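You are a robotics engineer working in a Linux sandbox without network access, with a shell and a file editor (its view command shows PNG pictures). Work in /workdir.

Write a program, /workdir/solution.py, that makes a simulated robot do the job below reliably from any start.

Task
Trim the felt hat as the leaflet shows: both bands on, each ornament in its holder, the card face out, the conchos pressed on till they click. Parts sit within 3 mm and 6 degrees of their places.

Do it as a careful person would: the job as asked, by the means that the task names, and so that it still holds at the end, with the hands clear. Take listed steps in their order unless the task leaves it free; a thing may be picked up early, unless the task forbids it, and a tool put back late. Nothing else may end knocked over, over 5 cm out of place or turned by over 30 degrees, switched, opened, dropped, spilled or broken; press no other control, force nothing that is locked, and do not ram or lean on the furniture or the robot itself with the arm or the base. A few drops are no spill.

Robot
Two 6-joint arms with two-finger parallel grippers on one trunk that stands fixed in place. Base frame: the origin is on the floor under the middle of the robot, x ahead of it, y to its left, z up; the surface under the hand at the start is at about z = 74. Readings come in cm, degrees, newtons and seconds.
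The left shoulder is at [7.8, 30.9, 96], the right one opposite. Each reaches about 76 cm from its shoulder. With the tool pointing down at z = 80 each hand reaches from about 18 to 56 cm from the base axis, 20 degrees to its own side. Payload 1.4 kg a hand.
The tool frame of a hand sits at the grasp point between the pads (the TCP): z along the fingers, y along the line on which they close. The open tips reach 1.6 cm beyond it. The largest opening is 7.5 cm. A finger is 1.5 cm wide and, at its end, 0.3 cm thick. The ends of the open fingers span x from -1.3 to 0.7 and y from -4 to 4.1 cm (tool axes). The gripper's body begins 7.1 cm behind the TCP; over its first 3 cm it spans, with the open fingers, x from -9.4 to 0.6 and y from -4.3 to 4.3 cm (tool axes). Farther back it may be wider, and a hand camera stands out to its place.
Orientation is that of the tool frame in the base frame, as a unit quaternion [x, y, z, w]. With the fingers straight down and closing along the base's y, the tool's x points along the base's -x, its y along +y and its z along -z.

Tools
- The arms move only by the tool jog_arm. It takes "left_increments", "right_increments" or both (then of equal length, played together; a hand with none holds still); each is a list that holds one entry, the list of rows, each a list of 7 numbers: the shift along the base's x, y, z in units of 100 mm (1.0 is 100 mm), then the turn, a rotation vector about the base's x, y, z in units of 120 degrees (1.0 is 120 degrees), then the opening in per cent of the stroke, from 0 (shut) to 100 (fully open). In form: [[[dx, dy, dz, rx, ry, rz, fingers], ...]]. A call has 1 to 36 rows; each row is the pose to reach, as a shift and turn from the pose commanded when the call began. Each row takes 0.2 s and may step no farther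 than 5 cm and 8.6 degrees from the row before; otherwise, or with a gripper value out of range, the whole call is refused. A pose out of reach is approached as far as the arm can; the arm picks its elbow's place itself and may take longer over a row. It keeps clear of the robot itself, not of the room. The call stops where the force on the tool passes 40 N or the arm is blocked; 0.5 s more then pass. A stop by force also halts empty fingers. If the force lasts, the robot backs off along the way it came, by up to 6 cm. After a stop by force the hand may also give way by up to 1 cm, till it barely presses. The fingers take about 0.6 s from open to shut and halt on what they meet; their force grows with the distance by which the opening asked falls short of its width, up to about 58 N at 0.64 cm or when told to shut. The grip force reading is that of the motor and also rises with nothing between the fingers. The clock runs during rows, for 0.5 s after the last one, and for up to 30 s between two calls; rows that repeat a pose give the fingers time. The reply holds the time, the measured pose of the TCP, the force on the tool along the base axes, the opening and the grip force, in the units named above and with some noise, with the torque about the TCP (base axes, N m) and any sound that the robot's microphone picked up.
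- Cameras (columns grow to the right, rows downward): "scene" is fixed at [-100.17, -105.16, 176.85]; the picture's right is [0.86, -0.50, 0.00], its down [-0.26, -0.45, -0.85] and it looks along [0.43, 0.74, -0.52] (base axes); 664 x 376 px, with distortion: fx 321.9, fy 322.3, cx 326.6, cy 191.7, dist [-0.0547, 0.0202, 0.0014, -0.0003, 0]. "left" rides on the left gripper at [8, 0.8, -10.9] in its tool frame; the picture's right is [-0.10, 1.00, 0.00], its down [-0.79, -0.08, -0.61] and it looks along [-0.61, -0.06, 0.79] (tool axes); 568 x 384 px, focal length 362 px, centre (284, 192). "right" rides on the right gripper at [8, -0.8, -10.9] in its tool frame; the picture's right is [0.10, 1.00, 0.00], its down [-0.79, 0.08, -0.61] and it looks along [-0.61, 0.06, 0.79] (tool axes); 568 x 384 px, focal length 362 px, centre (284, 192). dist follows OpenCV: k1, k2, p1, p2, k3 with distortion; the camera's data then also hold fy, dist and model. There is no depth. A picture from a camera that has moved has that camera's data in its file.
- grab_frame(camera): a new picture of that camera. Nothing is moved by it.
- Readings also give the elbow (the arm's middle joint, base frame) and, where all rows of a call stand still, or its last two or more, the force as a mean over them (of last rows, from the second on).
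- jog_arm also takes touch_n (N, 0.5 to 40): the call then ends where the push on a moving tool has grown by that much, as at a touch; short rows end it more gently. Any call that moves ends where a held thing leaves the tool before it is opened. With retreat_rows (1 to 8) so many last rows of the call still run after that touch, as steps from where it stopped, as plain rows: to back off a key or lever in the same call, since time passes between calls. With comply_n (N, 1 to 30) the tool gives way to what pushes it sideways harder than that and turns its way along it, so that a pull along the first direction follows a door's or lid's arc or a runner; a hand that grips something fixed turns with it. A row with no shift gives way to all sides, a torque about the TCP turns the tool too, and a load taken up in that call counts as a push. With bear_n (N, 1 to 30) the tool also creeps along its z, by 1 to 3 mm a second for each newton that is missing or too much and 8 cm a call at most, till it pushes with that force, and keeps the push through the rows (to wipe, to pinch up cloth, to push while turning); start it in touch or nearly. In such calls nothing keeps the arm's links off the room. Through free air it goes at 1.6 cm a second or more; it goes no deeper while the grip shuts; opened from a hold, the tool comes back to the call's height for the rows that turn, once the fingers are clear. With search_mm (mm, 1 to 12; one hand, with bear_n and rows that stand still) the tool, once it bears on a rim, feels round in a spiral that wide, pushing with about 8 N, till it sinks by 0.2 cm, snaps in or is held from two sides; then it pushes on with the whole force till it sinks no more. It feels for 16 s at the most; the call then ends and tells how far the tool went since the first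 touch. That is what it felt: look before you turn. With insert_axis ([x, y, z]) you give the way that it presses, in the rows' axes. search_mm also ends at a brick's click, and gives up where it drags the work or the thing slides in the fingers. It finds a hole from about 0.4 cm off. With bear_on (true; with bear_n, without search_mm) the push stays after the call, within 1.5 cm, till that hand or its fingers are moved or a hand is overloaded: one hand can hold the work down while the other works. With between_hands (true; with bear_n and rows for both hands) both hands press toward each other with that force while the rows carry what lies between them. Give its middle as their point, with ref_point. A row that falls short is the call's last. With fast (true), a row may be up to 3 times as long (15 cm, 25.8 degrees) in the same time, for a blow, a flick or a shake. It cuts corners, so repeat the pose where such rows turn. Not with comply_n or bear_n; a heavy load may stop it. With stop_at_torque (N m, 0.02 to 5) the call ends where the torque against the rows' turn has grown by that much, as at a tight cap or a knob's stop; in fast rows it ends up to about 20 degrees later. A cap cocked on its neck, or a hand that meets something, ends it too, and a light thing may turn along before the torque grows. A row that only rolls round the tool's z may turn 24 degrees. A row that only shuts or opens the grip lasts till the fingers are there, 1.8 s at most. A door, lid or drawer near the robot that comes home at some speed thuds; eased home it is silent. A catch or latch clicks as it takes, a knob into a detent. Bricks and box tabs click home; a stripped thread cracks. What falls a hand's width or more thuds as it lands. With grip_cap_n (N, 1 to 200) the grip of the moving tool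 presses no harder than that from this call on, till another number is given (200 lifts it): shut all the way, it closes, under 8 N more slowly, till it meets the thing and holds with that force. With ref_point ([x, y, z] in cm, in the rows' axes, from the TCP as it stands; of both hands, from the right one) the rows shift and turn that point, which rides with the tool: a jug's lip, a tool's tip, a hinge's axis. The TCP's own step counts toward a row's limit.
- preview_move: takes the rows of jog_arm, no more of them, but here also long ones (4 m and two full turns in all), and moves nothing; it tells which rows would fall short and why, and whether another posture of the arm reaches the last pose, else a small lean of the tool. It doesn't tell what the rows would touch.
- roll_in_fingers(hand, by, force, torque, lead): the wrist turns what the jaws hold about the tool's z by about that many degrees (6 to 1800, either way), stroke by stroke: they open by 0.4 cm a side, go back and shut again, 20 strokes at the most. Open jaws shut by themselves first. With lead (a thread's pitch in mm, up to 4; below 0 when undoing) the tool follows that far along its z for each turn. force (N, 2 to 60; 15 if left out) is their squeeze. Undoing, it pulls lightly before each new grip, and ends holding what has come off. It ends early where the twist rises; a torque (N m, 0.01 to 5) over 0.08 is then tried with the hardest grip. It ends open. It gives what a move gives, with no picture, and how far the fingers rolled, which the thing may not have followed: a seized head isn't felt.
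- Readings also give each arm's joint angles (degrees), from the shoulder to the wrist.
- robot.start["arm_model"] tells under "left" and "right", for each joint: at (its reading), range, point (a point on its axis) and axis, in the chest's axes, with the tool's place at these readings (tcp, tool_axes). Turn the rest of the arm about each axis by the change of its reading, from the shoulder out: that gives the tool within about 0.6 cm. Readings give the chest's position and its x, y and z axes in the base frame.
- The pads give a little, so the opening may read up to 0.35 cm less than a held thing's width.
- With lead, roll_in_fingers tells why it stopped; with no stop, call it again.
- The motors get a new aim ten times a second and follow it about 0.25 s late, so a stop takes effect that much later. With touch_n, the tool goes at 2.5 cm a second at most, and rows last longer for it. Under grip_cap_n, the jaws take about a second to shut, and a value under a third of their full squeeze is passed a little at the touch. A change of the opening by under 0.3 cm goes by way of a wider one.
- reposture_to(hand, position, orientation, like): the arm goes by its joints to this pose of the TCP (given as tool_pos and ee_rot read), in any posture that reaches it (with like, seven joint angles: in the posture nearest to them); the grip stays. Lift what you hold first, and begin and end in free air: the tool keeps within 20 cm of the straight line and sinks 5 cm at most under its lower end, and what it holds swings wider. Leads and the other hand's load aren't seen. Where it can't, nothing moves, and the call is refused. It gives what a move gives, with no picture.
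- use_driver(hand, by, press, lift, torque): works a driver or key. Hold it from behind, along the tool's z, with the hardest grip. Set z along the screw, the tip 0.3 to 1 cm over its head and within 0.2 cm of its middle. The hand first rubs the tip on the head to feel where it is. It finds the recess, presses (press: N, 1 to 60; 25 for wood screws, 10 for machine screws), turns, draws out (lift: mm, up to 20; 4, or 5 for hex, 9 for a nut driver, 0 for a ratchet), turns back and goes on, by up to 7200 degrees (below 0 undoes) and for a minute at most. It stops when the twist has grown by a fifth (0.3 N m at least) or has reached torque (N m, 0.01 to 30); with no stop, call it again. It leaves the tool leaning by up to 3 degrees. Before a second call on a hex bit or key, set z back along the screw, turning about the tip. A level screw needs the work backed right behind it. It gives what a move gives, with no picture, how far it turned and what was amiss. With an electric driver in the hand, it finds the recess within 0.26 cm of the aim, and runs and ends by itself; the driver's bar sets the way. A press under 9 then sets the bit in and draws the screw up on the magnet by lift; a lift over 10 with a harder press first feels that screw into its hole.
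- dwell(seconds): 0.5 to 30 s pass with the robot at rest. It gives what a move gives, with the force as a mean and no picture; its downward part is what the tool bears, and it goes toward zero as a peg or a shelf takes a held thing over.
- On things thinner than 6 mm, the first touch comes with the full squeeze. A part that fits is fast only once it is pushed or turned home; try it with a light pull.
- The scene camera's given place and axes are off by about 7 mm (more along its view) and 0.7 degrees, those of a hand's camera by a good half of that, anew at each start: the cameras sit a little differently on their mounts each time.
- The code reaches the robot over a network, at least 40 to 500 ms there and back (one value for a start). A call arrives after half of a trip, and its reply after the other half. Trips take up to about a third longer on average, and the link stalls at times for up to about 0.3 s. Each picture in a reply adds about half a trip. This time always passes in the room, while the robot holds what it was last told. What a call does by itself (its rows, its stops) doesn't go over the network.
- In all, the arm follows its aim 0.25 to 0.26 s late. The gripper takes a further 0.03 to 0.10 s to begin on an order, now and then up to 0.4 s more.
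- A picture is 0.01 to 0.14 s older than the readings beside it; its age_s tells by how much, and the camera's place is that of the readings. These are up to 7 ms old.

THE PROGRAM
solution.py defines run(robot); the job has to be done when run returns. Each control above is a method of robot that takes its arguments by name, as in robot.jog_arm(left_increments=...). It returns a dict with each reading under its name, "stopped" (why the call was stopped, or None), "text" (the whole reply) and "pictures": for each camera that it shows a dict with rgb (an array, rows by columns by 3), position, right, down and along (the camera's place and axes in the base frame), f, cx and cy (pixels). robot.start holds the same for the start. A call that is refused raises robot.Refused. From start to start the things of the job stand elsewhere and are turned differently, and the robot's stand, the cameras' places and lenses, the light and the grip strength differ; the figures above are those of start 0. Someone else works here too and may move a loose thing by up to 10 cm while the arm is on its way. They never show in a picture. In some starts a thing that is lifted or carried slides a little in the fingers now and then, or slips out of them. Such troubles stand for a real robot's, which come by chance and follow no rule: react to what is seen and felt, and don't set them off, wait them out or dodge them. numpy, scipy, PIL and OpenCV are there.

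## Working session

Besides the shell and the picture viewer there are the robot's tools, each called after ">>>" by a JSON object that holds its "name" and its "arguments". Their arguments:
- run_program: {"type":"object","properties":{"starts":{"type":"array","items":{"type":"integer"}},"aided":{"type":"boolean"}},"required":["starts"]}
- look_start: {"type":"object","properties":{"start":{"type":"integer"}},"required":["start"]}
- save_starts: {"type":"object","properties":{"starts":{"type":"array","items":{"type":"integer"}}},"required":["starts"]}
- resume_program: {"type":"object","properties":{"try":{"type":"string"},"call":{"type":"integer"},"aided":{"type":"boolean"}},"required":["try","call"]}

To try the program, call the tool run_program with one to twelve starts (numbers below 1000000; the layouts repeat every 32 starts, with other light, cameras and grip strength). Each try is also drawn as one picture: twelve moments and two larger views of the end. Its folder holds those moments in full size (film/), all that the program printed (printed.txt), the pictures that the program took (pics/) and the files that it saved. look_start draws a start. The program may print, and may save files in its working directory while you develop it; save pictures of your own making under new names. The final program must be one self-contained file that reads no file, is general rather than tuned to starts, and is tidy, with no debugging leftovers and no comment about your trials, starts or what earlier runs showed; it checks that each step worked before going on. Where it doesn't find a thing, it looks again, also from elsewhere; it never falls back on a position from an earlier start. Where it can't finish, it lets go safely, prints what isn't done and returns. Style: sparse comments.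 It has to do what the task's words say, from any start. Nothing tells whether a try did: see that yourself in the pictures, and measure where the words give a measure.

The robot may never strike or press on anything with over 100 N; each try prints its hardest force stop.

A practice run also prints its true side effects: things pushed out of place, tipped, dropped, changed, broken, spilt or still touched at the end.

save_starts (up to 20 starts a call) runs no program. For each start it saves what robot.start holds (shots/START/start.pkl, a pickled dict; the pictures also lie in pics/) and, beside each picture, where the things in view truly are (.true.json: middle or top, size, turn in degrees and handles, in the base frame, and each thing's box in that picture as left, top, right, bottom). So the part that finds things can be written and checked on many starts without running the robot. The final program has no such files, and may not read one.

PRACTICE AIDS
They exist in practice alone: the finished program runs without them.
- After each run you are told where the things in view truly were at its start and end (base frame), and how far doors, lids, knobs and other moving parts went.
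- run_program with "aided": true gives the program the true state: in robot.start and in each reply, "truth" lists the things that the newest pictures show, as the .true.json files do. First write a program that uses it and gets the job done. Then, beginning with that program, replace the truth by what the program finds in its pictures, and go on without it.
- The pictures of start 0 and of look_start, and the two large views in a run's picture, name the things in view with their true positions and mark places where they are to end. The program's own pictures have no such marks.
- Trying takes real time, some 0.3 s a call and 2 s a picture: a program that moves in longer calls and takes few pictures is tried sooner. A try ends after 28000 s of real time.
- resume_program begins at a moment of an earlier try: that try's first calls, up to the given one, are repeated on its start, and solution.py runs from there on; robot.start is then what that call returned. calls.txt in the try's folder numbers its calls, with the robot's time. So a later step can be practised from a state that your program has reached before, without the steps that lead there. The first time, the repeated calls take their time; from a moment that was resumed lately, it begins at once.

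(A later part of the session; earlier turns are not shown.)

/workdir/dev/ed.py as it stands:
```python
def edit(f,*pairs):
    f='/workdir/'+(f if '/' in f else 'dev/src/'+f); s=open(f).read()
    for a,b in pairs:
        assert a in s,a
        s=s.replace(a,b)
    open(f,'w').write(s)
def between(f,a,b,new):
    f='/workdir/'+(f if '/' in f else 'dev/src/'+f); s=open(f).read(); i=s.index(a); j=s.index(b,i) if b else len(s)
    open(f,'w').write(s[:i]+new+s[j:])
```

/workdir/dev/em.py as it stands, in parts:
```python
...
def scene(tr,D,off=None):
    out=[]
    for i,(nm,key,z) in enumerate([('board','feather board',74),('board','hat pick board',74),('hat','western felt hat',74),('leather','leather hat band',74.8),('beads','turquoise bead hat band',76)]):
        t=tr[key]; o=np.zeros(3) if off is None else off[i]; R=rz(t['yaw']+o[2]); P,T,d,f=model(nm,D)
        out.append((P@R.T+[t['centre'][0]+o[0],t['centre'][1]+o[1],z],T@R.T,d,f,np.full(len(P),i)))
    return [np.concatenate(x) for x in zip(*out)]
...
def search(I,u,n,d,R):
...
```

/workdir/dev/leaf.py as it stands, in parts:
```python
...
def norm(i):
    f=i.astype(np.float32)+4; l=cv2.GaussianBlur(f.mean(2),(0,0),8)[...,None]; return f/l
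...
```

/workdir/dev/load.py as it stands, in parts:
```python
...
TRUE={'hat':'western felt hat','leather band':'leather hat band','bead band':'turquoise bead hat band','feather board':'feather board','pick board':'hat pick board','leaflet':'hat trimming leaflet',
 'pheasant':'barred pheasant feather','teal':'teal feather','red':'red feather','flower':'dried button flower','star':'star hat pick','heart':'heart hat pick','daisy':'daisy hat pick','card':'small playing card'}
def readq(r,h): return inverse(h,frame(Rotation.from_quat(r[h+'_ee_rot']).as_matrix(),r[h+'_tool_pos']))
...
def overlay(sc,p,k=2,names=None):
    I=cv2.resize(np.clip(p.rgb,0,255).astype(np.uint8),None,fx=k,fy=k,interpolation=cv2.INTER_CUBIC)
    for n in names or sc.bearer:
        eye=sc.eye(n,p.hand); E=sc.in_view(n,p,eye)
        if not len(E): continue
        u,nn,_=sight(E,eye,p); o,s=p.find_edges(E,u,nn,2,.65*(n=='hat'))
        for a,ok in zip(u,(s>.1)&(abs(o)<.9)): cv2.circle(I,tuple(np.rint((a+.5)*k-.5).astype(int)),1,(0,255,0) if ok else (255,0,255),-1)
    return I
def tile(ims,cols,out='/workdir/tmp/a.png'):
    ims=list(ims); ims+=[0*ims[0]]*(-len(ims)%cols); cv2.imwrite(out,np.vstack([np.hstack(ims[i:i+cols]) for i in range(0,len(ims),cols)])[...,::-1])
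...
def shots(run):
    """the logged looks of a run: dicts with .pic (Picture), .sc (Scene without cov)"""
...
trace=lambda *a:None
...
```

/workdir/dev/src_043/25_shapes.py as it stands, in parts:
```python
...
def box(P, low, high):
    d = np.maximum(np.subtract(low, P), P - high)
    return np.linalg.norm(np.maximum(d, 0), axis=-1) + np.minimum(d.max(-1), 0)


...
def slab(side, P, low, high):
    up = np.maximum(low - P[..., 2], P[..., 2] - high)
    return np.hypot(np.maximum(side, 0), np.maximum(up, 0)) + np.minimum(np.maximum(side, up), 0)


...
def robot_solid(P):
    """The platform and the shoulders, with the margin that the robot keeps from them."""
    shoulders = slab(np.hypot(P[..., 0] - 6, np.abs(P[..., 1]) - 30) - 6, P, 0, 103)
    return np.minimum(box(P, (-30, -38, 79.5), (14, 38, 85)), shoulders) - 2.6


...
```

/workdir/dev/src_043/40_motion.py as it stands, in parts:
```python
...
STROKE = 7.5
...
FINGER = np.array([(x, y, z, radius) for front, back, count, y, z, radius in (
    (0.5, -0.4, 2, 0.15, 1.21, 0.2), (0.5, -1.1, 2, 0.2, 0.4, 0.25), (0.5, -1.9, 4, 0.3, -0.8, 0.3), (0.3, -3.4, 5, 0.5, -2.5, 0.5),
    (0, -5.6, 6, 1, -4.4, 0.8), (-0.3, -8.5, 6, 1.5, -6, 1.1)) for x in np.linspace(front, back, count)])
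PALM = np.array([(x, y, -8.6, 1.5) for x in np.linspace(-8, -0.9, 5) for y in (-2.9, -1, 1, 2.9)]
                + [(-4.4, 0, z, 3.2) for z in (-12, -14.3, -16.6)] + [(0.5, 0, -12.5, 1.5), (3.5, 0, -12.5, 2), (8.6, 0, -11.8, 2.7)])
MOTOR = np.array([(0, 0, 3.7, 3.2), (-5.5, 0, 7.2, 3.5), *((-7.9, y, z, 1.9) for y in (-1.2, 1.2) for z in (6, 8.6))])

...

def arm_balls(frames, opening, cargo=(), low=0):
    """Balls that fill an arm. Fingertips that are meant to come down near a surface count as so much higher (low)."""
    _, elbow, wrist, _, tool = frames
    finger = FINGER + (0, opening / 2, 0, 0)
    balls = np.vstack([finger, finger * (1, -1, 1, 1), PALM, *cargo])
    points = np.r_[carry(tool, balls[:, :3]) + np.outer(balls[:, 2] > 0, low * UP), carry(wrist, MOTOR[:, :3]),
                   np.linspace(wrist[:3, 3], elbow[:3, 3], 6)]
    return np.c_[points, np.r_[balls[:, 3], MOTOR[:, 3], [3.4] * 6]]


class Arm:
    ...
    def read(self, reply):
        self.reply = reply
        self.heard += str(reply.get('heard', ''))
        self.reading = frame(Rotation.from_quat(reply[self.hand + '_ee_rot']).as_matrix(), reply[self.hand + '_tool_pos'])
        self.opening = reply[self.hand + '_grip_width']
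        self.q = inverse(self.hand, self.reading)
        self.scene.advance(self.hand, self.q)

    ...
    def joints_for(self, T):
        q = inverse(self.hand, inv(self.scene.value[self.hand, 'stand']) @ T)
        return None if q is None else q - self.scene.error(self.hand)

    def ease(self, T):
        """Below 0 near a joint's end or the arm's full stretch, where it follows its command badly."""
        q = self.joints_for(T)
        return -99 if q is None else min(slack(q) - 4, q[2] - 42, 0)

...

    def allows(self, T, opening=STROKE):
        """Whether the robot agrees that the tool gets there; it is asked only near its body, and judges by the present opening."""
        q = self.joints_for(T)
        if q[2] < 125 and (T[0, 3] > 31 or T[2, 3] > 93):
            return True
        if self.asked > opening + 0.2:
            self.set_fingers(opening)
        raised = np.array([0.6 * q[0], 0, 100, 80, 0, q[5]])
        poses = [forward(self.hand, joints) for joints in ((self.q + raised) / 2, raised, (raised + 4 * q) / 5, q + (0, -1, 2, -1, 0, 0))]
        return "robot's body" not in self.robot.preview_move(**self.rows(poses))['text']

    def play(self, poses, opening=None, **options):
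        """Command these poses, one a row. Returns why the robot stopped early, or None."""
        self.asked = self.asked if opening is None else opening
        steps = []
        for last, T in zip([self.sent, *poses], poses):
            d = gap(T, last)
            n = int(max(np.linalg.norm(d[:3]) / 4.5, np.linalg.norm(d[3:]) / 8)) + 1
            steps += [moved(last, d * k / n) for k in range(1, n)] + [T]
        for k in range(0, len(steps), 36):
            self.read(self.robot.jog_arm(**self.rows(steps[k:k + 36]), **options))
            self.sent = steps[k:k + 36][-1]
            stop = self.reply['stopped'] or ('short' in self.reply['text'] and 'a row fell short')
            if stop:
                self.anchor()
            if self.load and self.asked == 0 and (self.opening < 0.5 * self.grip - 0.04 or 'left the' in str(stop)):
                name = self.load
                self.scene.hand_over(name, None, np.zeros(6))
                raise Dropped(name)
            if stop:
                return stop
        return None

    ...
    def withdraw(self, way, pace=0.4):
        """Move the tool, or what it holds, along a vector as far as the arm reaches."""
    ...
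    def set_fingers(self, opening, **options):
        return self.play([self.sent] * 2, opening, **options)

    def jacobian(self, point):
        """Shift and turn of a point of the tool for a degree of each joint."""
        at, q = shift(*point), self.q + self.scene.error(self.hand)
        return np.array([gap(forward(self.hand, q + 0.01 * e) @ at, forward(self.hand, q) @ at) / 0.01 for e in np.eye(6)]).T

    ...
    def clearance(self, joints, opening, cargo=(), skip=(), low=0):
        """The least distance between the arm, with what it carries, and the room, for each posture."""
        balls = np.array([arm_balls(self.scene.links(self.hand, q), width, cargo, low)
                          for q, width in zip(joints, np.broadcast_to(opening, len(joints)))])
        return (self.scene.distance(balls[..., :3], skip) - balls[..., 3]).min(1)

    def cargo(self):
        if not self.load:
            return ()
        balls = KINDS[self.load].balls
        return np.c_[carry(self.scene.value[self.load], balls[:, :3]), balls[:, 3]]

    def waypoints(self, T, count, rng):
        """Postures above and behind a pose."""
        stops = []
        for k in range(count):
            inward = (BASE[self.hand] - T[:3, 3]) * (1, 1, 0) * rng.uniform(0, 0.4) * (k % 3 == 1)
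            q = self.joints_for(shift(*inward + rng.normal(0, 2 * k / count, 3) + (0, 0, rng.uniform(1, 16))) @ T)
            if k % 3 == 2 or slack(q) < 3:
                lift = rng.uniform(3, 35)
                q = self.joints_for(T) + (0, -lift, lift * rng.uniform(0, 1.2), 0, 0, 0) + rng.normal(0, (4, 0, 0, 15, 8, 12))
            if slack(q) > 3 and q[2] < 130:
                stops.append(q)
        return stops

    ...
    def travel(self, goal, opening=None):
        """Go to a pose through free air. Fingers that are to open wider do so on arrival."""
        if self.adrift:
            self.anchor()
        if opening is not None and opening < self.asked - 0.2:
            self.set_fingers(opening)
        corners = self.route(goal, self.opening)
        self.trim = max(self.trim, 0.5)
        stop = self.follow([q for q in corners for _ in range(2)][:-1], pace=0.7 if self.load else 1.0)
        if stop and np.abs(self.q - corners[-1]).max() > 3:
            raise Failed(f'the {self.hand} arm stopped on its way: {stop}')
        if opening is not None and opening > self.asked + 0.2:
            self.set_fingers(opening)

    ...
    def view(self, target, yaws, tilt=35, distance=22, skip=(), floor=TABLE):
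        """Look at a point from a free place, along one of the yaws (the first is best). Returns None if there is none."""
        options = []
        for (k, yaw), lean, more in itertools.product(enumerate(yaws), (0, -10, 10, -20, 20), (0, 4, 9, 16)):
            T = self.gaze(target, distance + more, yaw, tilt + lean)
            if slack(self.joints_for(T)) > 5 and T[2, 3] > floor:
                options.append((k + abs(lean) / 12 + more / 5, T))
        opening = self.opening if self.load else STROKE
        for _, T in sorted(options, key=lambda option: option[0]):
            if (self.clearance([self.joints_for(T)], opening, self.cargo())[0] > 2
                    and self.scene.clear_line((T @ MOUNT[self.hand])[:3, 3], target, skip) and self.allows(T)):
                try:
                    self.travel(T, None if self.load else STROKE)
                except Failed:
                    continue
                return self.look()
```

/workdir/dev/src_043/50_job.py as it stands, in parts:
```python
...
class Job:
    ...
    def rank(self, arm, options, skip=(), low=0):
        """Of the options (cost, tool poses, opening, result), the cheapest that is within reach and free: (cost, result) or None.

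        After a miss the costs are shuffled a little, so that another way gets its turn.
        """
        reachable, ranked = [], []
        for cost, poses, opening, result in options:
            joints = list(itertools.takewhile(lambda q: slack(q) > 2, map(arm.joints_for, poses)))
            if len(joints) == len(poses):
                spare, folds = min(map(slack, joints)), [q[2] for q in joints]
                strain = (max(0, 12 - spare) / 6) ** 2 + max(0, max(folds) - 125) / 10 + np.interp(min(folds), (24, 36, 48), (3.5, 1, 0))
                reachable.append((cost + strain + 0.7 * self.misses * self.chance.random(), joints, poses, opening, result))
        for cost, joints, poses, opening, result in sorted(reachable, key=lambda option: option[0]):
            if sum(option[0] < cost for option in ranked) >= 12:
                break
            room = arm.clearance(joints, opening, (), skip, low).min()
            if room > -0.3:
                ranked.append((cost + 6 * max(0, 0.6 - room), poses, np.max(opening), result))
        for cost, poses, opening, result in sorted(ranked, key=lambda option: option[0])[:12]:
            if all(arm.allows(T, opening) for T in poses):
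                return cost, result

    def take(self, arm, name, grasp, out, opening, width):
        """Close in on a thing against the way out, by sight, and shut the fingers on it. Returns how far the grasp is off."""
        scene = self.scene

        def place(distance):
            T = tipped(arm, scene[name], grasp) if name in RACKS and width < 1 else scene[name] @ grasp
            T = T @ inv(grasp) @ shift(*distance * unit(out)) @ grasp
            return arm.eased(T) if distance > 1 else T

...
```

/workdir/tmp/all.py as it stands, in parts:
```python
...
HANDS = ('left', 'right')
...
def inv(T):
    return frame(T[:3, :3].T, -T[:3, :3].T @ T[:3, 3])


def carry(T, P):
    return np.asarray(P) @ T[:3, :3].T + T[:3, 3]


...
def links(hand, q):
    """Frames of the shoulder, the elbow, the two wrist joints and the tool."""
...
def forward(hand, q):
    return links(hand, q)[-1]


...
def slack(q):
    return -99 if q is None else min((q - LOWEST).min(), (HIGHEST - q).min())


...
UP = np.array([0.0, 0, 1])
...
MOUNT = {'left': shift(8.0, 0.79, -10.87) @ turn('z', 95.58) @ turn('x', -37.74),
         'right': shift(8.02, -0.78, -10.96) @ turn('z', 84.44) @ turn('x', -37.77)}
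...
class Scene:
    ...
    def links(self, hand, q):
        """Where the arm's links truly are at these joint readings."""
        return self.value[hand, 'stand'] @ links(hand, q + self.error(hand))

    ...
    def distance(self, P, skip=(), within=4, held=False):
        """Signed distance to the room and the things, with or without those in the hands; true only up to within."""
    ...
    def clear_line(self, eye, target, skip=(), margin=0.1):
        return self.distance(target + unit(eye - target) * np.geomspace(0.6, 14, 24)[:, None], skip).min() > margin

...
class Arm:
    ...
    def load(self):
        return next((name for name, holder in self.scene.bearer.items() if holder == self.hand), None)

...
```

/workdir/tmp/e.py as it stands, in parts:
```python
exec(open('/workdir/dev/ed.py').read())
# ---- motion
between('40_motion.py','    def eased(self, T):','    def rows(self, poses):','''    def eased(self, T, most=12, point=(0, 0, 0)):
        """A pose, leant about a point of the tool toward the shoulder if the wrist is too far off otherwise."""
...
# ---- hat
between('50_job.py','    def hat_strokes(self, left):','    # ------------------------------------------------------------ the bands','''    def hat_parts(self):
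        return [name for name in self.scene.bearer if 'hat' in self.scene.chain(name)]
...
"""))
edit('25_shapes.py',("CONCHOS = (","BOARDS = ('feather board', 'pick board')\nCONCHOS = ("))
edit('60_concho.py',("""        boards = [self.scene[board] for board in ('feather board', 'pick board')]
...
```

```bash
cd /workdir; cat dev/ed.py; grep -n "allows\|robot_solid" dev/src/*.py; python3 - <<'E'
exec(open('/workdir/dev/ed.py').read())
edit('25_shapes.py',('''    """The platform and the shoulders, with the margin that the robot keeps from them."""
    shoulders = slab(np.hypot(P[..., 0] - 6, np.abs(P[..., 1]) - 30) - 6, P, 0, 103)
    return np.minimum(box(P, (-30, -38, 79.5), (14, 38, 85)), shoulders) - 2.6''',
'''    """The platform and the shoulders, with a margin."""
    shoulders = slab(np.hypot(P[..., 0] - 6, np.abs(P[..., 1]) - 30) - 6.1, P, 0, 103)
    return np.minimum(box(P, (-30, -38, 79.4), (13.8, 38, 85.3)), shoulders) - 0.8'''))
edit('40_motion.py',
('''MOTOR = np.array(''','''HULL = np.r_[PALM[:-2] - (0, 0, 0, 0.2), [(3.5, 0, -12.5, 2.8), (8.6, 0, -11.8, 1.2)]]
MOTOR = np.array('''),
('''def arm_balls(frames, opening, cargo=(), low=0):''','''def finger_balls(opening):
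    finger = FINGER + (0, opening / 2, 0, 0)
    return np.r_[finger, finger * (1, -1, 1, 1)]


def body_room(reading, opening):
    """How far a gripper is from where the robot, going by its own readings, holds it off its body."""
    balls = np.r_[finger_balls(opening), HULL]
    return (robot_solid(carry(reading, balls[:, :3])) - balls[:, 3]).min() - 1.8 if reading[0, 3] < 38 else 9


def arm_balls(frames, opening, cargo=(), low=0):'''),
('''    finger = FINGER + (0, opening / 2, 0, 0)
    balls = np.vstack([finger, finger * (1, -1, 1, 1), PALM, *cargo])''','''    balls = np.vstack([finger_balls(opening), PALM, *cargo])'''),
('''        balls = np.array([arm_balls(self.scene.links(self.hand, q), width, cargo, low)
                          for q, width in zip(joints, np.broadcast_to(opening, len(joints)))])
        return (self.scene.distance(balls[..., :3], skip) - balls[..., 3]).min(1)''',
'''        postures = list(zip(joints, np.broadcast_to(opening, len(joints))))
        balls = np.array([arm_balls(self.scene.links(self.hand, q), width, cargo, low) for q, width in postures])
        body = np.array([body_room(forward(self.hand, q), width) for q, width in postures])
        return np.minimum((self.scene.distance(balls[..., :3], skip) - balls[..., 3]).min(1), 1.5 * body - 0.45)'''),
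('''        if opening is not None and opening < self.asked - 0.2:
            self.set_fingers(opening)
        corners''','''        if opening is not None and opening < self.asked - 0.2:
            self.narrow(opening)
        corners'''),
('''    def jacobian(self, point):''','''    def room_to_shut(self, q):
        return self.clearance([q] * 6, np.linspace(0, STROKE, 6)).min()

    def narrow(self, opening):
        """Close the empty fingers to this width, once they are off anything that stands between them."""
        for _ in range(3):
            if self.clearance([self.q] * 6, np.linspace(opening, self.opening, 6)).min() < 0.8:
                self.withdraw(3 * UP)
        self.set_fingers(opening)

    def jacobian(self, point):'''),
('''                options.append((k + abs(lean) / 12 + more / 5, T))
        opening = self.opening if self.load else STROKE
''','''                options.append((k + abs(lean) / 12 + more / 5 - self.ease(T) / 8, T))
        openings = [self.opening] if self.load else np.linspace(0, STROKE, 4)
'''),
('''            if (self.clearance([self.joints_for(T)], opening, self.cargo())[0] > 2
                    and self.scene.clear_line((T @ MOUNT[self.hand])[:3, 3], target, skip) and self.allows(T)):''',
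'''            if (self.clearance([self.joints_for(T)] * len(openings), openings, self.cargo()).min() > 2
                    and self.scene.clear_line((T @ MOUNT[self.hand])[:3, 3], target, skip)):'''),
('''    def room_to_shut(self, q):
        return self.clearance([q] * 6, np.linspace(0, STROKE, 6)).min()

''',''),
('if slack(q) > 3 and q[2] < 130:','if slack(q) > 3 and 38 < q[2] < 130:'),
('if k % 3 == 2 or slack(q) < 3:','if k % 3 == 2 or slack(q) < 3 or q[2] < 38:'),
)
between('40_motion.py','    def allows(','    def play(','')
edit('50_job.py',('''        reachable, ranked = [], []
''','''        reachable, best = [], None
'''),('reachable.append((cost + strain + 0.7 * self.misses * self.chance.random(), joints, poses, opening, result))','reachable.append((cost + strain + 0.7 * self.misses * self.chance.random(), joints, opening, result))'))
between('50_job.py','        for cost, joints, poses, opening, result in sorted(reachable','    def take(','''        for cost, joints, opening, result in sorted(reachable, key=lambda option: option[0]):
            if best and best[0] <= cost:
                break
            room = arm.clearance(joints, opening, (), skip, low).min()
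            cost += 6 * max(0, 0.6 - room)
            if room > -0.3 and not (best and best[0] <= cost):
                best = cost, result
        return best

''')
E
grep -n "def play" -B6 dev/src/40_motion.py; sed -n 78,98p dev/src/50_job.py; export OMP_NUM_THREADS=1; (timeout 280 python3 dev/mock.py "[9,10,6]" &  timeout 280 python3 dev/mock.py "[8,23,27]"; wait); grep -E "^(9|10|8|23|6|27) " tmp/m2[ab].txt -h
```

```text
def edit(f,*pairs):
    f='/workdir/'+(f if '/' in f else 'dev/src/'+f); s=open(f).read()
    for a,b in pairs:
        assert a in s,a
        s=s.replace(a,b)
    open(f,'w').write(s)
def between(f,a,b,new):
    f='/workdir/'+(f if '/' in f else 'dev/src/'+f); s=open(f).read(); i=s.index(a); j=s.index(b,i) if b else len(s)
    open(f,'w').write(s[:i]+new+s[j:])
dev/src/25_shapes.py:59:def robot_solid(P):
dev/src/35_scene.py:105:        d = np.minimum(P[..., 2] - TABLE, robot_solid(P))
dev/src/40_motion.py:110:    def allows(self, T, opening=STROKE):
dev/src/40_motion.py:309:                    and self.scene.clear_line((T @ MOUNT[self.hand])[:3, 3], target, skip) and self.allows(T)):
dev/src/50_job.py:103:            if all(arm.allows(T, opening) for T in poses):
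115-
116-    def rows(self, poses):
117-        fingers = float(np.clip(100 * self.asked / STROKE, 0, 100))
118-        steps = np.round([gap(T, self.sent) / (10, 10, 10, 120, 120, 120) for T in poses], 7).tolist()
119-        return {self.hand + '_increments': [[[*step, fingers] for step in steps]]}
120-
121:    def play(self, poses, opening=None, **options):
        return self.arms.get(self.scene.bearer.get(name))

    def seat(self, name):
        bearer, pose = SEATS[name]
        return self.scene[bearer] @ pose

    def rank(self, arm, options, skip=(), low=0):
        """Of the options (cost, tool poses, opening, result), the cheapest that is within reach and free: (cost, result) or None.

        After a miss the costs are shuffled a little, so that another way gets its turn.
        """
        reachable, best = [], None
        for cost, poses, opening, result in options:
            joints = list(itertools.takewhile(lambda q: slack(q) > 2, map(arm.joints_for, poses)))
            if len(joints) == len(poses):
                spare, folds = min(map(slack, joints)), [q[2] for q in joints]
                strain = (max(0, 12 - spare) / 6) ** 2 + max(0, max(folds) - 125) / 10 + np.interp(min(folds), (24, 36, 48), (3.5, 1, 0))
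                reachable.append((cost + strain + 0.7 * self.misses * self.chance.random(), joints, opening, result))
        for cost, joints, opening, result in sorted(reachable, key=lambda option: option[0]):
            if best and best[0] <= cost:
                break
8 clock 897 cpu 17 | leat l 0.3, bead r 0.8, card 2.3, c1 l 0.0 t0, relay 0.8, c2 l 0.0 t0, relay 0.0, c3 r 0.3 t0, star 0.3, heart 0.0, daisy 0.1, flower 0.4, red 0.0, teal 0.1, pheasant 0.1
9 clock 903 cpu 23 | leat r 1.2, bead r 0.8, card 3.1(y-0 t15 z5.2 tw0 sp0 l0), c1 l 0.0 t0, relay 0.9, c2 l 0.0 t0, relay 0.0, c3 r 6.4 t20, star 0.3, heart 0.0, daisy 0.1, flower 0.4, red 0.0, teal 0.1, pheasant 0.1
23 clock 925 cpu 18 | leat r 0.2, bead r 0.8, card 3.1(y-0 t15 z5.2 tw0 sp0 l0), c1 l 0.0 t0, relay 0.8, c2 l 0.0 t0, relay 0.0, c3 r 0.2 t0, star 0.4, heart 0.0, daisy 0.2, flower 0.4, red 0.2, teal 1.0, pheasant 0.6
10 clock 904 cpu 20 | leat r 0.7, bead r 0.8, card 3.2(y-0 t10 z5.2 tw0 sp0 l0), c1 l 0.0 t0, relay 1.4, c2 l 0.0 t0, relay 0.0, c3 r 1.8 t20, star 0.8, heart 0.4, daisy 0.1, flower 0.4, red 0.0, teal 0.1, pheasant 0.1
27 clock 894 cpu 13 | leat r 0.0, bead r 0.8, card 3.5(y-0 t5 z5.2 tw0 sp0 l0), c1 l 2.5 t30, relay 0.8, c2 l 6.4 t20, relay 0.3, star 1.5, heart 0.0, daisy 0.8, flower 2.4, red 1.2, teal 1.9, pheasant 3.4(y-0 t5 z10.1 tw0 sp0 l0)
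6 clock 925 cpu 19 | leat l 5.2, bead r 0.8, card 3.7(y-0 t0 z5.2 tw0 sp0 l0), c1 l 2.1 t20, relay 1.5, c2 r 2.5 t0, c3 l 3.0 t38, relay 0.2, star 1.1, heart 0.6, daisy 0.1, flower 0.8, red 0.4, teal 0.1, pheasant 0.3
27 clock 899 cpu 11 | leat r 0.0, bead r 0.8, card 3.5(y-0 t5 z5.2 tw0 sp0 l0), c1 l 2.5 t30, relay 0.8, c2 l 6.4 t20, relay 0.3, star 1.5, heart 0.0, daisy 0.8, flower 2.4, red 1.2, teal 1.9, pheasant 3.4(y-0 t5 z10.1 tw0 sp0 l0)
6 clock 932 cpu 23 | leat l 5.2, bead r 0.8, card 3.7(y-0 t0 z5.2 tw0 sp0 l0), c1 l 2.1 t20, relay 1.5, c2 r 2.5 t0, c3 l 3.0 t38, relay 0.2, FAILED concho 3: there is no free way, relay 0.9, star 1.1, heart 0.6, daisy 0.1, flower 0.8, red 0.4, teal 0.1, pheasant 0.3
8 clock 899 cpu 15 | leat l 0.3, bead r 0.8, card 2.3, c1 l 0.0 t0, relay 0.8, c2 l 0.0 t0, relay 0.0, c3 r 0.6 t0, star 0.3, heart 0.0, daisy 0.1, flower 0.4, red 0.0, teal 0.1, pheasant 0.1
9 clock 923 cpu 36 | leat r 1.2, bead r 0.8, card 3.1(y-0 t15 z5.2 tw0 sp0 l0), c1 l 0.0 t0, relay 0.9, c2 l 0.0 t0, relay 0.0, DRAG c3 r 8.5 [ 2. -2.] t26(90, -28, (26, 11.700000000000001)), c3 r 1.8 t20, star 0.3, heart 0.0, daisy 0.1, flower 0.4, red 0.0, teal 0.1, pheasant 0.1
10 clock 901 cpu 15 | leat r 0.9, bead r 0.8, card 3.2(y-0 t10 z5.2 tw0 sp0 l0), c1 l 0.0 t0, relay 1.4, c2 l 0.0 t0, relay 0.0, c3 r 3.7 t20, star 0.8, heart 0.4, daisy 0.1, flower 0.4, red 0.0, teal 0.1, pheasant 0.1
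23 clock 925 cpu 15 | leat r 0.2, bead r 0.8, card 3.1(y-0 t15 z5.2 tw0 sp0 l0), c1 l 0.0 t0, relay 0.8, c2 l 0.0 t0, relay 0.0, c3 r 0.2 t0, star 0.4, heart 0.0, daisy 0.2, flower 0.4, red 0.2, teal 1.0, pheasant 0.6
```

```bash
cd /workdir; for r in 040_start260 040_start267 040_start285 043_start317 043_start297; do echo $r; grep -E "(refit|plan|grip|release) (leather|bead) band" runs/$r/trace.txt | grep -B3 -m1 -A5 "(0.00 0)" | cut -c1-170; done
```

```text
040_start260
[31 118s] plan leather band left [-8.35  4.25  2.93] -124.34 7.80 (0.69 1.90) | ((28.80 27.60 76.20) -90.00 0 (74.80 77.60))
[41 131s] grip leather band 0.33 [-0.04  0.03  0.01 -0.14 -0.03  0.05] | ((29.40 27.30 76.30) -86.00 1 (74.80 77.80))
[43 133s] refit leather band (0.00 0) [0. 0. 0. 0. 0. 0.] | ((29.60 27.30 80.30) -86.00 1 (78.70 81.80))
[45 142s] refit leather band (0.00 0) [0. 0. 0. 0. 0. 0.] | ((38.80 -4.80 88.30) -83.00 1 (86.60 89.90))
[47 143s] refit leather band (0.00 0) [0. 0. 0. 0. 0. 0.] | ((39.00 -5.00 87.00) -82.00 1 (85.40 88.50))
[51 147s] refit leather band (0.00 0) [0. 0. 0. 0. 0. 0.] | ((38.90 -5.00 84.40) -83.00 1 (82.80 85.90))
[53 150s] refit leather band (0.00 0) [0. 0. 0. 0. 0. 0.] | ((38.90 -5.00 81.70) -83.00 1 (80.20 83.30))
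[55 152s] release leather band 5.40 [-0.21 -0.2   5.14 -0.46  0.62 -0.52] | ((38.80 -4.70 80.70) -83.00 2 (78.90 82.50))
040_start267
[265 350s] plan leather band left [-5.62  6.8   2.93] -148.47 7.80 (0.08 2.02) | ((28.80 27.60 76.20) -90.00 0 (74.80 77.60))
[277 368s] grip leather band 0.30 [-0.07  0.05  0.03 -0.12 -0.28  0.08] | ((29.20 27.40 76.20) -87.00 0 (74.80 77.60))
[279 371s] refit leather band (0.00 0) [0. 0. 0. 0. 0. 0.] | ((29.30 27.30 80.20) -87.00 1 (78.60 81.70))
[281 379s] refit leather band (0.00 0) [0. 0. 0. 0. 0. 0.] | ((34.00 -4.60 88.40) -82.00 1 (86.80 90.00))
[284 383s] refit leather band (0.00 0) [0. 0. 0. 0. 0. 0.] | ((34.20 -4.90 87.40) -82.00 1 (85.80 89.00))
[286 386s] refit leather band (0.00 0) [0. 0. 0. 0. 0. 0.] | ((34.20 -5.00 84.60) -82.00 1 (83.10 86.10))
[289 390s] refit leather band (0.00 0) [0. 0. 0. 0. 0. 0.] | ((34.20 -4.70 81.70) -82.00 1 (80.10 83.30))
[291 393s] release leather band 5.40 [-0.3   0.26  4.79 -0.35  0.93  0.04] | ((34.40 -4.60 80.40) -82.00 1 (78.70 82.10))
040_start285
[29 122s] plan leather band left [4.01 7.59 2.95] -22.05 11.65 (0.59) | ((27.80 32.50 76.20) -94.00 0 (74.80 77.60))
[39 138s] grip leather band 0.34 [ 0.01 -0.01 -0.02 -0.02  0.02 -0.13] | ((28.10 32.90 76.20) -97.00 0 (74.80 77.60))
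[41 140s] refit leather band (0.00 0) [0. 0. 0. 0. 0. 0.] | ((28.30 33.00 80.10) -97.00 1 (78.60 81.60))
[44 151s] refit leather band (0.00 0) [0. 0. 0. 0. 0. 0.] | ((38.30 1.40 88.40) -96.00 1 (86.80 89.90))
[47 154s] refit leather band (0.00 0) [0. 0. 0. 0. 0. 0.] | ((38.80 1.40 87.40) -94.00 1 (85.90 89.00))
[49 157s] refit leather band (0.00 0) [0. 0. 0. 0. 0. 0.] | ((38.80 1.30 84.70) -94.00 1 (83.20 86.30))
[51 160s] refit leather band (0.00 0) [0. 0. 0. 0. 0. 0.] | ((39.00 1.20 81.80) -94.00 1 (80.30 83.40))
[52 161s] release leather band 5.40 [ 0.04  0.15  4.89 -0.67  0.61  0.1 ] | ((38.90 1.30 80.70) -94.00 1 (79.10 82.20))
043_start317
[32 134s] plan leather band left [-5.62  6.8   2.93] -148.47 7.80 (0.64) | ((27.80 32.50 76.20) -94.00 0 (74.80 77.60))
[42 147s] grip leather band 0.29 [ 0.05 -0.07  0.1  -0.14 -0.03 -0.7 ] | ((28.00 32.10 76.20) -91.00 0 (74.80 77.70))
[44 150s] refit leather band (0.00 0) [0. 0. 0. 0. 0. 0.] | ((27.90 32.10 80.20) -91.00 0 (78.80 81.70))
[47 159s] refit leather band (0.00 0) [0. 0. 0. 0. 0. 0.] | ((38.60 0.20 88.40) -88.00 1 (86.80 89.90))
[51 163s] refit leather band (0.00 0) [0. 0. 0. 0. 0. 0.] | ((38.60 0.50 87.40) -87.00 1 (85.80 88.90))
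[55 168s] refit leather band (0.00 0) [0. 0. 0. 0. 0. 0.] | ((38.60 0.60 85.00) -88.00 1 (83.40 86.60))
[57 170s] refit leather band (0.00 0) [0. 0. 0. 0. 0. 0.] | ((39.00 0.60 81.80) -88.00 1 (80.30 83.30))
[59 172s] release leather band 5.20 [-0.27  0.14  4.65  0.62  0.27 -0.42] | ((38.90 0.90 80.40) -88.00 1 (78.70 82.00))
043_start297
[30 129s] plan leather band right [4.18 7.52 3.01] -17.26 32.50 (2.40 1.43) | ((27.00 24.20 76.20) -83.00 0 (74.80 77.60))
[41 149s] grip leather band 0.28 [-0.03  0.06  0.03 -0.05 -0.08 -0.05] | ((27.10 24.50 76.20) -84.00 0 (74.80 77.60))
[43 152s] refit leather band (0.00 0) [0. 0. 0. 0. 0. 0.] | ((26.90 24.10 79.50) -84.00 1 (77.90 81.10))
[46 163s] refit leather band (0.00 26) [-0.05 -0.05 -0.02 -0.16  0.22 -0.55] | ((39.00 -9.50 88.80) -90.00 1 (87.20 90.40))
[48 166s] refit leather band (33.75 0) [-0.02  0.    0.03 -0.1  -0.06 -0.23] | ((38.80 -9.50 87.70) -90.00 0 (86.20 89.20))
[50 170s] refit leather band (33.75 29) [ 0.02 -0.01 -0.02  0.03  0.11 -0.05] | ((38.70 -9.50 84.90) -90.00 0 (83.40 86.40))
[52 174s] refit leather band (0.00 0) [0. 0. 0. 0. 0. 0.] | ((38.80 -9.60 82.10) -90.00 0 (80.60 83.50))
[53 176s] release leather band 5.40 [ 0.07  0.22  5.    0.   -0.28  0.28] | ((39.00 -9.60 80.90) -90.00 0 (79.50 82.40))
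```

```bash
cd /workdir; python3 - <<'E'
exec(open('/workdir/dev/load.py').read())
out=[]
for r,n in (('040_start260',43),('040_start260',47),('040_start285',41),('040_start285',47),('043_start317',44),('043_start317',51)):
    s=min(shots(r)[0],key=lambda s:abs(s['n']-n)); out.append(overlay(s['sc'],s['pic'],0.9,['leather band']))
tile(out,3)
E
grep -n "leather" -A3 dev/src/20_models.py | head -70; grep -n "KINDS =" -A22 dev/src/25_shapes.py; cat dev/src/30_vision.py | sed -n 1,70p
```

```text
6:              leather=(50, 24, 15), bore=(50, 28, 5), brass=(200, 160, 60), tube=(150, 90, 20),
7-              bead=(50, 180, 170), silver=(130, 115, 105), finger=(30, 30, 30), paper=(235, 230, 222),
8-              quill=(215, 205, 185), red=(165, 30, 30), teal=(25, 105, 100), pheasant=(120, 65, 25),
9-              stalk=(65, 65, 20), flower=(215, 180, 30), star=(160, 105, 20), heart=(195, 80, 120),
--
107:    rows = [edge(*line([(-2.1, slot, top), (2.1, slot, top)], 8), 'rim', 'leather', (0, -1, 0.35)),
108:            sided(*line([(-2.1, front, lip), (2.1, front, lip)], 8), 'rim', 'leather', 1),
109:            edge(*line([(-1.9, -slot, lip), (1.9, -slot, lip)], 8), 'leather', 'rim', (0, -1, 0.35)),
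110-            crease(line([(-2.1, front, lip), (2.1, front, lip)], 8)[0], UP, (0, -1, 0), 'rim'),
111:            crease(line([(-2.1, front, bottom), (2.1, front, bottom)], 8)[0], -UP, (0, -1, 0), 'leather')]
112-    for side in (1, -1):
113:        for x, z, span, colours in ((end, top, (0.25, 0.75), ('rim', 'leather')), (end, lip, (-0.3, 0.1), ('rim', 'leather')),
114:                                    (1.99, lip, (-0.08, 0.08), ('leather', 'rim'))):
115-            rows.append(sided(*line([(x * side, y, z) for y in span[::side]], 3), *colours, 1))
116-        x = end * side
117:        rows += [crease(line([(x, front, 0.3), (x, front, 1.5)], 4)[0], (0, -1, 0), (side, 0, 0), 'leather'),
118:                 crease(line([(x, front, bottom), (x, 0.4, bottom)], 3)[0], -UP, (side, 0, 0), 'leather')]
119-    return np.vstack(rows)
120-
121-
122:def leather_edges():
123:    rows = [sided(*oval(9.52, 8.16, 2.87, 70), 'leather', 'rim', -1),
124-            sided(*oval(9.52, 8.16, 2.87, 50), 'ground', 'rim', 1),
125-            sided(*oval(9.9, 8.54, 2.87, 50), 'rim', 'ground', -1),
126:            sided(*oval(9.82, 8.46, 0, 40), 'ground', 'leather', -1),
127-            placed(pocket_edges(), POCKET)]
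128-    for x, y, _ in TUBES.values():
129-        P, T = oval(0.5, 0.5, 0.18, 8, x, y)
86:KINDS = {
87-    'hat': Kind(hat_edges(), hat_solid),
88-    'leather band': Kind(leather_edges(), leather_solid,
89-                         np.r_[oval(10, 8.65, 0.2, 24)[0], [(1.03 * x, 1.03 * y, 0.4) for x, y, _ in TUBES.values()]]),
90-    'bead band': Kind(bead_edges(), bead_solid, oval(9.97, 8.61, 0, 24)[0], 0.4),
91-    'feather board': Kind(board_edges(3.82), board_solid(3.8)),
92-    'pick board': Kind(board_edges(3.02), pick_board_solid),
93-    'leaflet': Kind(leaflet_edges(), leaflet_solid, enough=25),
94-    'card': ornament([card_edges()], 0, 1.9, 0.05, 6),
95-    'flower': ornament([ball((0, 0, 10), 1.08, 'flower', 10), stem(8.8)], 9, 1.05, 1.05, 11),
96-    **{name: ornament([feather_edges(name, length)], 4.2, 1.2, 0.1, length) for name, length in FEATHERS.items()},
97-    **{name: ornament([plate(outline, 0.28, name, 2), stem(5.5)], 5.7, 1.05, 0.3, outline[:, 1].max())
98-       for name, outline in PICKS.items()},
99-    **{name: Kind(concho_edges(), concho_solid, oval(0.8, 0.8, 0.4, 6)[0], 0.4, 10)
100-       for name in CONCHOS}}
101-RACKS = {'red': ('feather board', -8.7), 'pheasant': ('feather board', -2.9), 'flower': ('feather board', 2.9),
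102-         'teal': ('feather board', 8.7), 'card': ('pick board', -8.7), 'heart': ('pick board', -2.9),
103-         'daisy': ('pick board', 2.9), 'star': ('pick board', 8.7)}
104-SEATS = {'leather band': ('hat', shift(z=0.47)), 'bead band': ('hat', shift(z=3.72)),
105-         'card': ('leather band', POCKET @ shift(z=0.25)),
106-         **{name: ('leather band', flat(x, y, 0.25, yaw)) for name, (x, y, yaw) in TUBES.items()}}
107-

# ---------------------------------------------------------------- vision

class Picture:
    def __init__(self, hand, data, q, opening):
        self.hand, self.q, self.opening = hand, q, opening
        self.focal, self.centre = data['f'], np.array([data['cx'], data['cy']]) - 0.5
        self.rgb = cv2.GaussianBlur(np.asarray(data['rgb'], np.float32), (0, 0), 0.6)
        self.backdrop = cv2.medianBlur(np.ascontiguousarray(data['rgb'], np.uint8), 21)
        self.size = np.array(self.rgb.shape[1::-1])
        self.slopes, self.free = {}, None

    def project(self, Q):
        return Q[..., :2] / np.maximum(Q[..., 2:], 1) * self.focal + self.centre

    def look_up(self, image, u):
        u = np.clip(np.rint(u).astype(int), 0, self.size - 1)
        return image[u[..., 1], u[..., 0]]

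    def turquoise_spots(self):
        """Centres and radii of the round turquoise patches."""
        red, green, blue = np.moveaxis(np.log(self.rgb + 10), 2, 0)
        mask = ((green + blue) / 2 - red > 0.3) & (blue - green < 0.25) & (green - blue < 0.5)
        _, _, stats, centres = cv2.connectedComponentsWithStats(mask[:330].astype(np.uint8))
        return [(centre, np.sqrt(area / np.pi)) for (_, _, w, h, area), centre in zip(stats[1:], centres[1:])
                if area > max(7, 0.5 * w * h) and max(w, h) < 2.4 * min(w, h)]

    def response(self, edges, u, normal, blur):
        """How well the blurred picture's slopes at the pixels u agree with these edges."""
        if blur not in self.slopes:
            smooth = cv2.GaussianBlur(np.log(self.rgb + 10), (0, 0), blur)
            self.slopes[blur] = np.stack([cv2.Sobel(smooth, -1, 1, 0), cv2.Sobel(smooth, -1, 0, 1)], 2) * blur / 3.2
        side = np.where(np.isnan(edges[:, 6:7]), -6, 6)
        ground = self.look_up(self.backdrop, (u[:1] if u.ndim > normal.ndim else u) + side * normal)
        slopes = self.look_up(self.slopes[blur], u)
        across = slopes[..., 0, :] * normal[..., :1] + slopes[..., 1, :] * normal[..., 1:]
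        along = slopes[..., 0, :] * normal[..., 1:] - slopes[..., 1, :] * normal[..., :1]
        any_contrast = np.isnan(edges[:, 6:12]).all(1)
        expected = np.where(any_contrast[:, None], unit(across), contrast(edges, ground, ground))
        value = (across * expected).sum(-1) - 0.5 * np.abs((along * expected).sum(-1))
        return np.where(any_contrast, 0.3 * np.tanh(value / 0.15), np.clip(value, -0.2, 0.4))

    def find_edges(self, edges, u, normal, reach, floor=0):
        """Offset along each normal to the nearest strong edge of the expected colours, and its strength."""
        steps = np.arange(-reach - 2, reach + 3.0)
        at = (u + steps[:, None, None] * normal).astype(np.float32)
        profile = cv2.remap(self.rgb, at[..., 0], at[..., 1], cv2.INTER_LINEAR, borderMode=cv2.BORDER_REPLICATE)
        profile = np.maximum(profile, floor * profile.max(0))
        level = cv2.blur(profile, (1, 7))[2:-2] + 10
        rise, expected = profile[2:] - profile[:-2], contrast(edges, profile[:-4], profile[4:])
        before, here, after = ((rise[k:len(rise) - 2 + k] / level * expected).sum(2) for k in range(3))
        strength = here * (here >= before) * (here >= after) * likeness(edges, profile[:-4], profile[4:])
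        best = (strength * np.exp(-0.5 * (steps[2:-2, None] / (0.7 * reach)) ** 2)).argmax(0)
        a, b, c, strength = (x[best, np.arange(len(u))] for x in (before, here, after, strength))
        return steps[2:-2][best] + np.clip(0.5 * (a - c) / np.minimum(a - 2 * b + c, -1e-6), -0.5, 0.5), strength


def hue(rgb):
    logs = np.log(rgb + 10.0)
    return logs - logs.mean(-1, keepdims=True)


def contrast(edges, left, right):
    """The direction in which the log colour changes over each edge; the picture's colours stand in for the ground."""
    left, right = (np.where(np.isnan(own), seen, own) for own, seen in ((edges[:, 6:9], left), (edges[:, 9:12], right)))
    change = np.log((right + 10.0) / (left + 10.0))
    return unit(change - 0.5 * np.isnan(edges[:, 6:12]).any(1, keepdims=True) * change.mean(-1, keepdims=True))


def likeness(edges, left, right):
```

View /workdir/tmp/a.png

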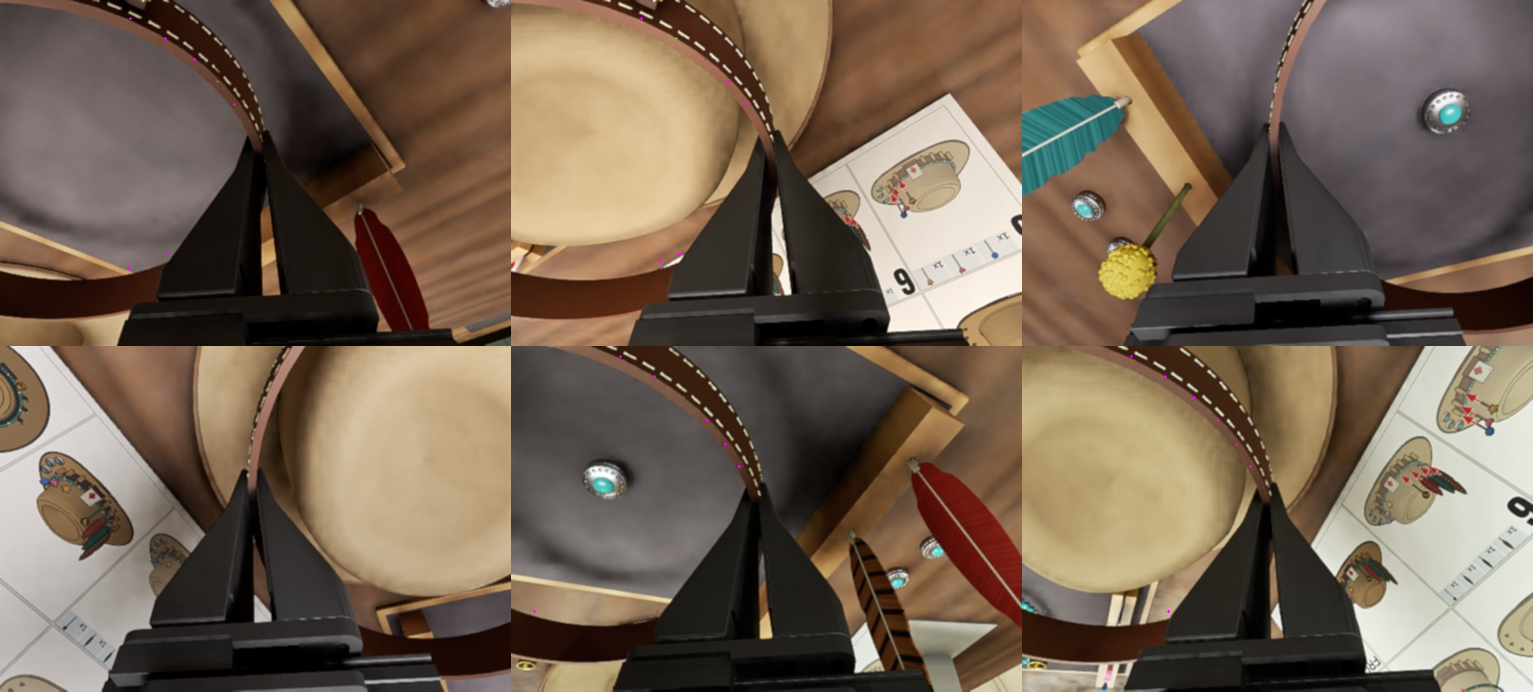

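```bash
cd /workdir; cat > dev/bandslip.py <<'E'
exec(open('/workdir/dev/load.py').read())
import re
N=0
for f in sorted(glob.glob('/workdir/runs/0[2-9]*/trace.txt')):
    T=open(f).read()
    try: L=pickle.load(open(f[:-9]+'log.pkl','rb'))['log']
    except Exception: continue
    for m in re.finditer(r'\[(\d+) \d+s\] grip (leather band|bead band) ',T):
        a=int(m[1]); name=m[2]; e=re.search(r'\[(\d+) \d+s\] (release|FAILED) '+name+'(?! the hat)',T[m.end():])
        if not e: continue
        b=int(e[1]); rel=[]
        if b-a<4: continue
        h=min(HANDS,key=lambda h:L[a-1]['r'][h+'_grip_width'] if L[a-1]['r'][h+'_grip_width']>.12 else 9)
        for x in L[a:b]:
            r=x['r']; t=[t for t in r.get('truth') or [] if t['name']==TRUE[name]]
            if t and h+'_ee_rot' in r: rel.append((x['n'],carry(inv(forward(h,readq(r,h))),t[0]['centre']),r[h+'_grip_width']))
        if len(rel)<2: continue
        N+=1; d=[np.linalg.norm(q[1]-p[1]) for p,q in zip(rel,rel[1:])]; k=int(np.argmax(d)); w=[p[2] for p in rel]
        if max(d)>0.7 or np.ptp(w)>0.035: print(f[14:-10],name,a,b,rel[k+1][0],rel[k+1][1]-rel[k][1],rel[k][2],rel[k+1][2],np.ptp(w).round(2),e[2])
print(N)
E
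OMP_NUM_THREADS=1 timeout 550 python3 dev/bandslip.py
```

```text
025_start3 leather band 44 56 47 [ 0.15  1.17 -1.17] 0.38 0.38 0.0 release
025_start3 bead band 80 91 83 [ 1.12 -0.68 -0.24] 0.71 0.71 0.0 release
025_start30 leather band 40 51 43 [-0.36  0.3  -0.72] 0.28 0.28 0.0 release
025_start7 leather band 39 51 42 [-0.31  0.41 -0.87] 0.33 0.33 0.0 release
028_start3 leather band 41 53 44 [-0.11  1.3  -1.  ] 0.36 0.36 0.0 release
028_start3 bead band 79 94 82 [ 1.11 -0.78 -0.27] 0.7 0.7 0.0 release
028_start32 leather band 331 344 334 [ 0.08  0.51 -0.71] 0.34 0.34 0.01 release
028_start38 leather band 46 62 49 [-1.26  0.38 -1.42] 0.35 0.35 0.0 release
028_start38 bead band 88 102 91 [ 1.6  -1.93  0.44] 0.72 0.72 0.0 release
028_start41 leather band 43 56 46 [-0.38  0.81 -0.7 ] 0.29 0.29 0.0 release
028_start41 bead band 80 91 83 [ 0.71 -1.11  0.17] 0.75 0.75 0.0 release
028_start57 bead band 79 93 82 [ 0.25 -0.67  0.05] 0.71 0.71 0.0 release
032_start128 leather band 170 183 173 [ 0.18  0.49 -0.5 ] 0.34 0.34 0.0 release
032_start148 leather band 93 105 96 [ 0.13  0.24 -0.51] 0.35 0.31 0.04 release
033_start166 leather band 43 60 46 [-0.12 -0.88 -0.88] 0.23 0.23 0.0 release
033_start166 bead band 84 97 87 [ 1.57 -2.2   0.52] 0.73 0.73 0.0 release
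033_start169 leather band 41 53 44 [-0.94  0.74 -0.37] 0.27 0.27 0.0 release
033_start169 bead band 76 89 79 [ 0.64 -1.11  0.17] 0.7 0.7 0.0 release
033_start171 leather band 178 192 181 [-0.65 -0.33  0.59] 0.3 0.3 0.0 release
033_start172 leather band 38 52 41 [0.4  0.44 0.37] 0.31 0.31 0.0 release
033_start174 bead band 79 90 82 [-0.16  0.87 -0.5 ] 0.68 0.68 0.0 release
033_start183 leather band 55 73 58 [ 1.47  0.39 -0.74] 0.36 0.36 0.0 release
033_start183 bead band 94 109 97 [ 0.71 -0.83  0.03] 0.74 0.74 0.01 release
033_start184 leather band 38 52 41 [ 0.5   1.13 -0.73] 0.35 0.35 0.0 release
033_start184 bead band 72 84 75 [ 0.81 -1.13 -0.13] 0.73 0.73 0.0 release
033_start190 leather band 43 55 46 [-0.92  0.17 -0.46] 0.35 0.35 0.0 release
035_start224 leather band 290 302 293 [ 0.05  0.59 -0.65] 0.33 0.33 0.0 release
035_start224 bead band 335 346 338 [-0.15 -0.65 -0.37] 0.71 0.71 0.0 release
035_start231 leather band 43 55 46 [-0.42  0.27 -0.73] 0.28 0.28 0.0 release
035_start235 leather band 282 298 285 [-0.56 -0.4   0.31] 0.32 0.32 0.0 release
035_start237 leather band 39 54 42 [0.9  1.16 0.36] 0.3 0.3 0.0 release
035_start237 bead band 76 88 79 [-0.31 -1.03  0.26] 0.67 0.67 0.0 release
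035_start244 leather band 203 217 206 [-0.35 -0.05 -0.72] 0.31 0.31 0.0 release
035_start248 leather band 41 56 44 [ 0.39  1.05 -0.8 ] 0.36 0.36 0.0 release
035_start248 bead band 79 92 82 [ 0.68 -1.08 -0.13] 0.7 0.7 0.0 release
035_start251 leather band 42 55 45 [ 0.    0.3  -0.66] 0.36 0.36 0.0 release
035_start255 bead band 84 96 87 [-0.91  1.39 -0.37] 0.7 0.7 0.0 release
040_start256 leather band 319 331 322 [ 0.16  0.56 -0.55] 0.35 0.35 0.0 release
040_start257 bead band 79 93 82 [-0.26  0.76 -0.44] 0.67 0.67 0.0 release
040_start258 leather band 41 54 44 [-0.25  0.14 -0.79] 0.33 0.33 0.0 release
040_start260 bead band 85 98 88 [ 0.43 -0.89  0.27] 0.69 0.69 0.0 release
040_start267 leather band 277 291 280 [-0.61 -0.34  0.36] 0.27 0.27 0.0 release
040_start270 leather band 56 69 59 [-0.31 -0.29 -0.58] 0.29 0.29 0.0 release
040_start270 bead band 93 106 96 [-0.26  0.9  -0.4 ] 0.74 0.74 0.0 release
040_start276 leather band 167 181 170 [-0.36 -0.03 -0.74] 0.3 0.3 0.0 release
040_start280 leather band 41 54 44 [ 0.38  1.19 -0.95] 0.32 0.32 0.0 release
040_start280 bead band 79 94 82 [ 0.93 -0.96 -0.  ] 0.71 0.69 0.02 release
040_start283 leather band 41 53 44 [ 0.19  0.27 -0.71] 0.33 0.33 0.0 release
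040_start285 bead band 78 91 81 [-0.47 -0.42 -0.6 ] 0.7 0.69 0.01 release
043_start289 leather band 40 44 43 [ 5.97 -1.08 10.39] 0.29 0.0 0.29 FAILED
043_start289 bead band 103 117 106 [-0.28  0.73 -0.46] 0.67 0.67 0.01 release
043_start294 leather band 47 85 62 [0.67 1.96 0.02] 0.21 0.21 0.14 release
043_start297 leather band 41 53 44 [-1.12  0.64 -0.42] 0.28 0.28 0.0 release
043_start297 bead band 80 92 83 [ 0.66 -1.07  0.22] 0.72 0.72 0.0 release
043_start308 leather band 168 182 171 [-0.38  0.02 -0.73] 0.3 0.3 0.0 release
043_start312 leather band 41 56 44 [ 0.26  0.99 -0.67] 0.31 0.31 0.0 release
043_start312 bead band 78 93 81 [ 0.69 -0.83  0.  ] 0.73 0.73 0.0 release
043_start315 bead band 84 108 87 [ 0.79 -0.29  0.96] 0.7 0.66 0.04 release
123
```

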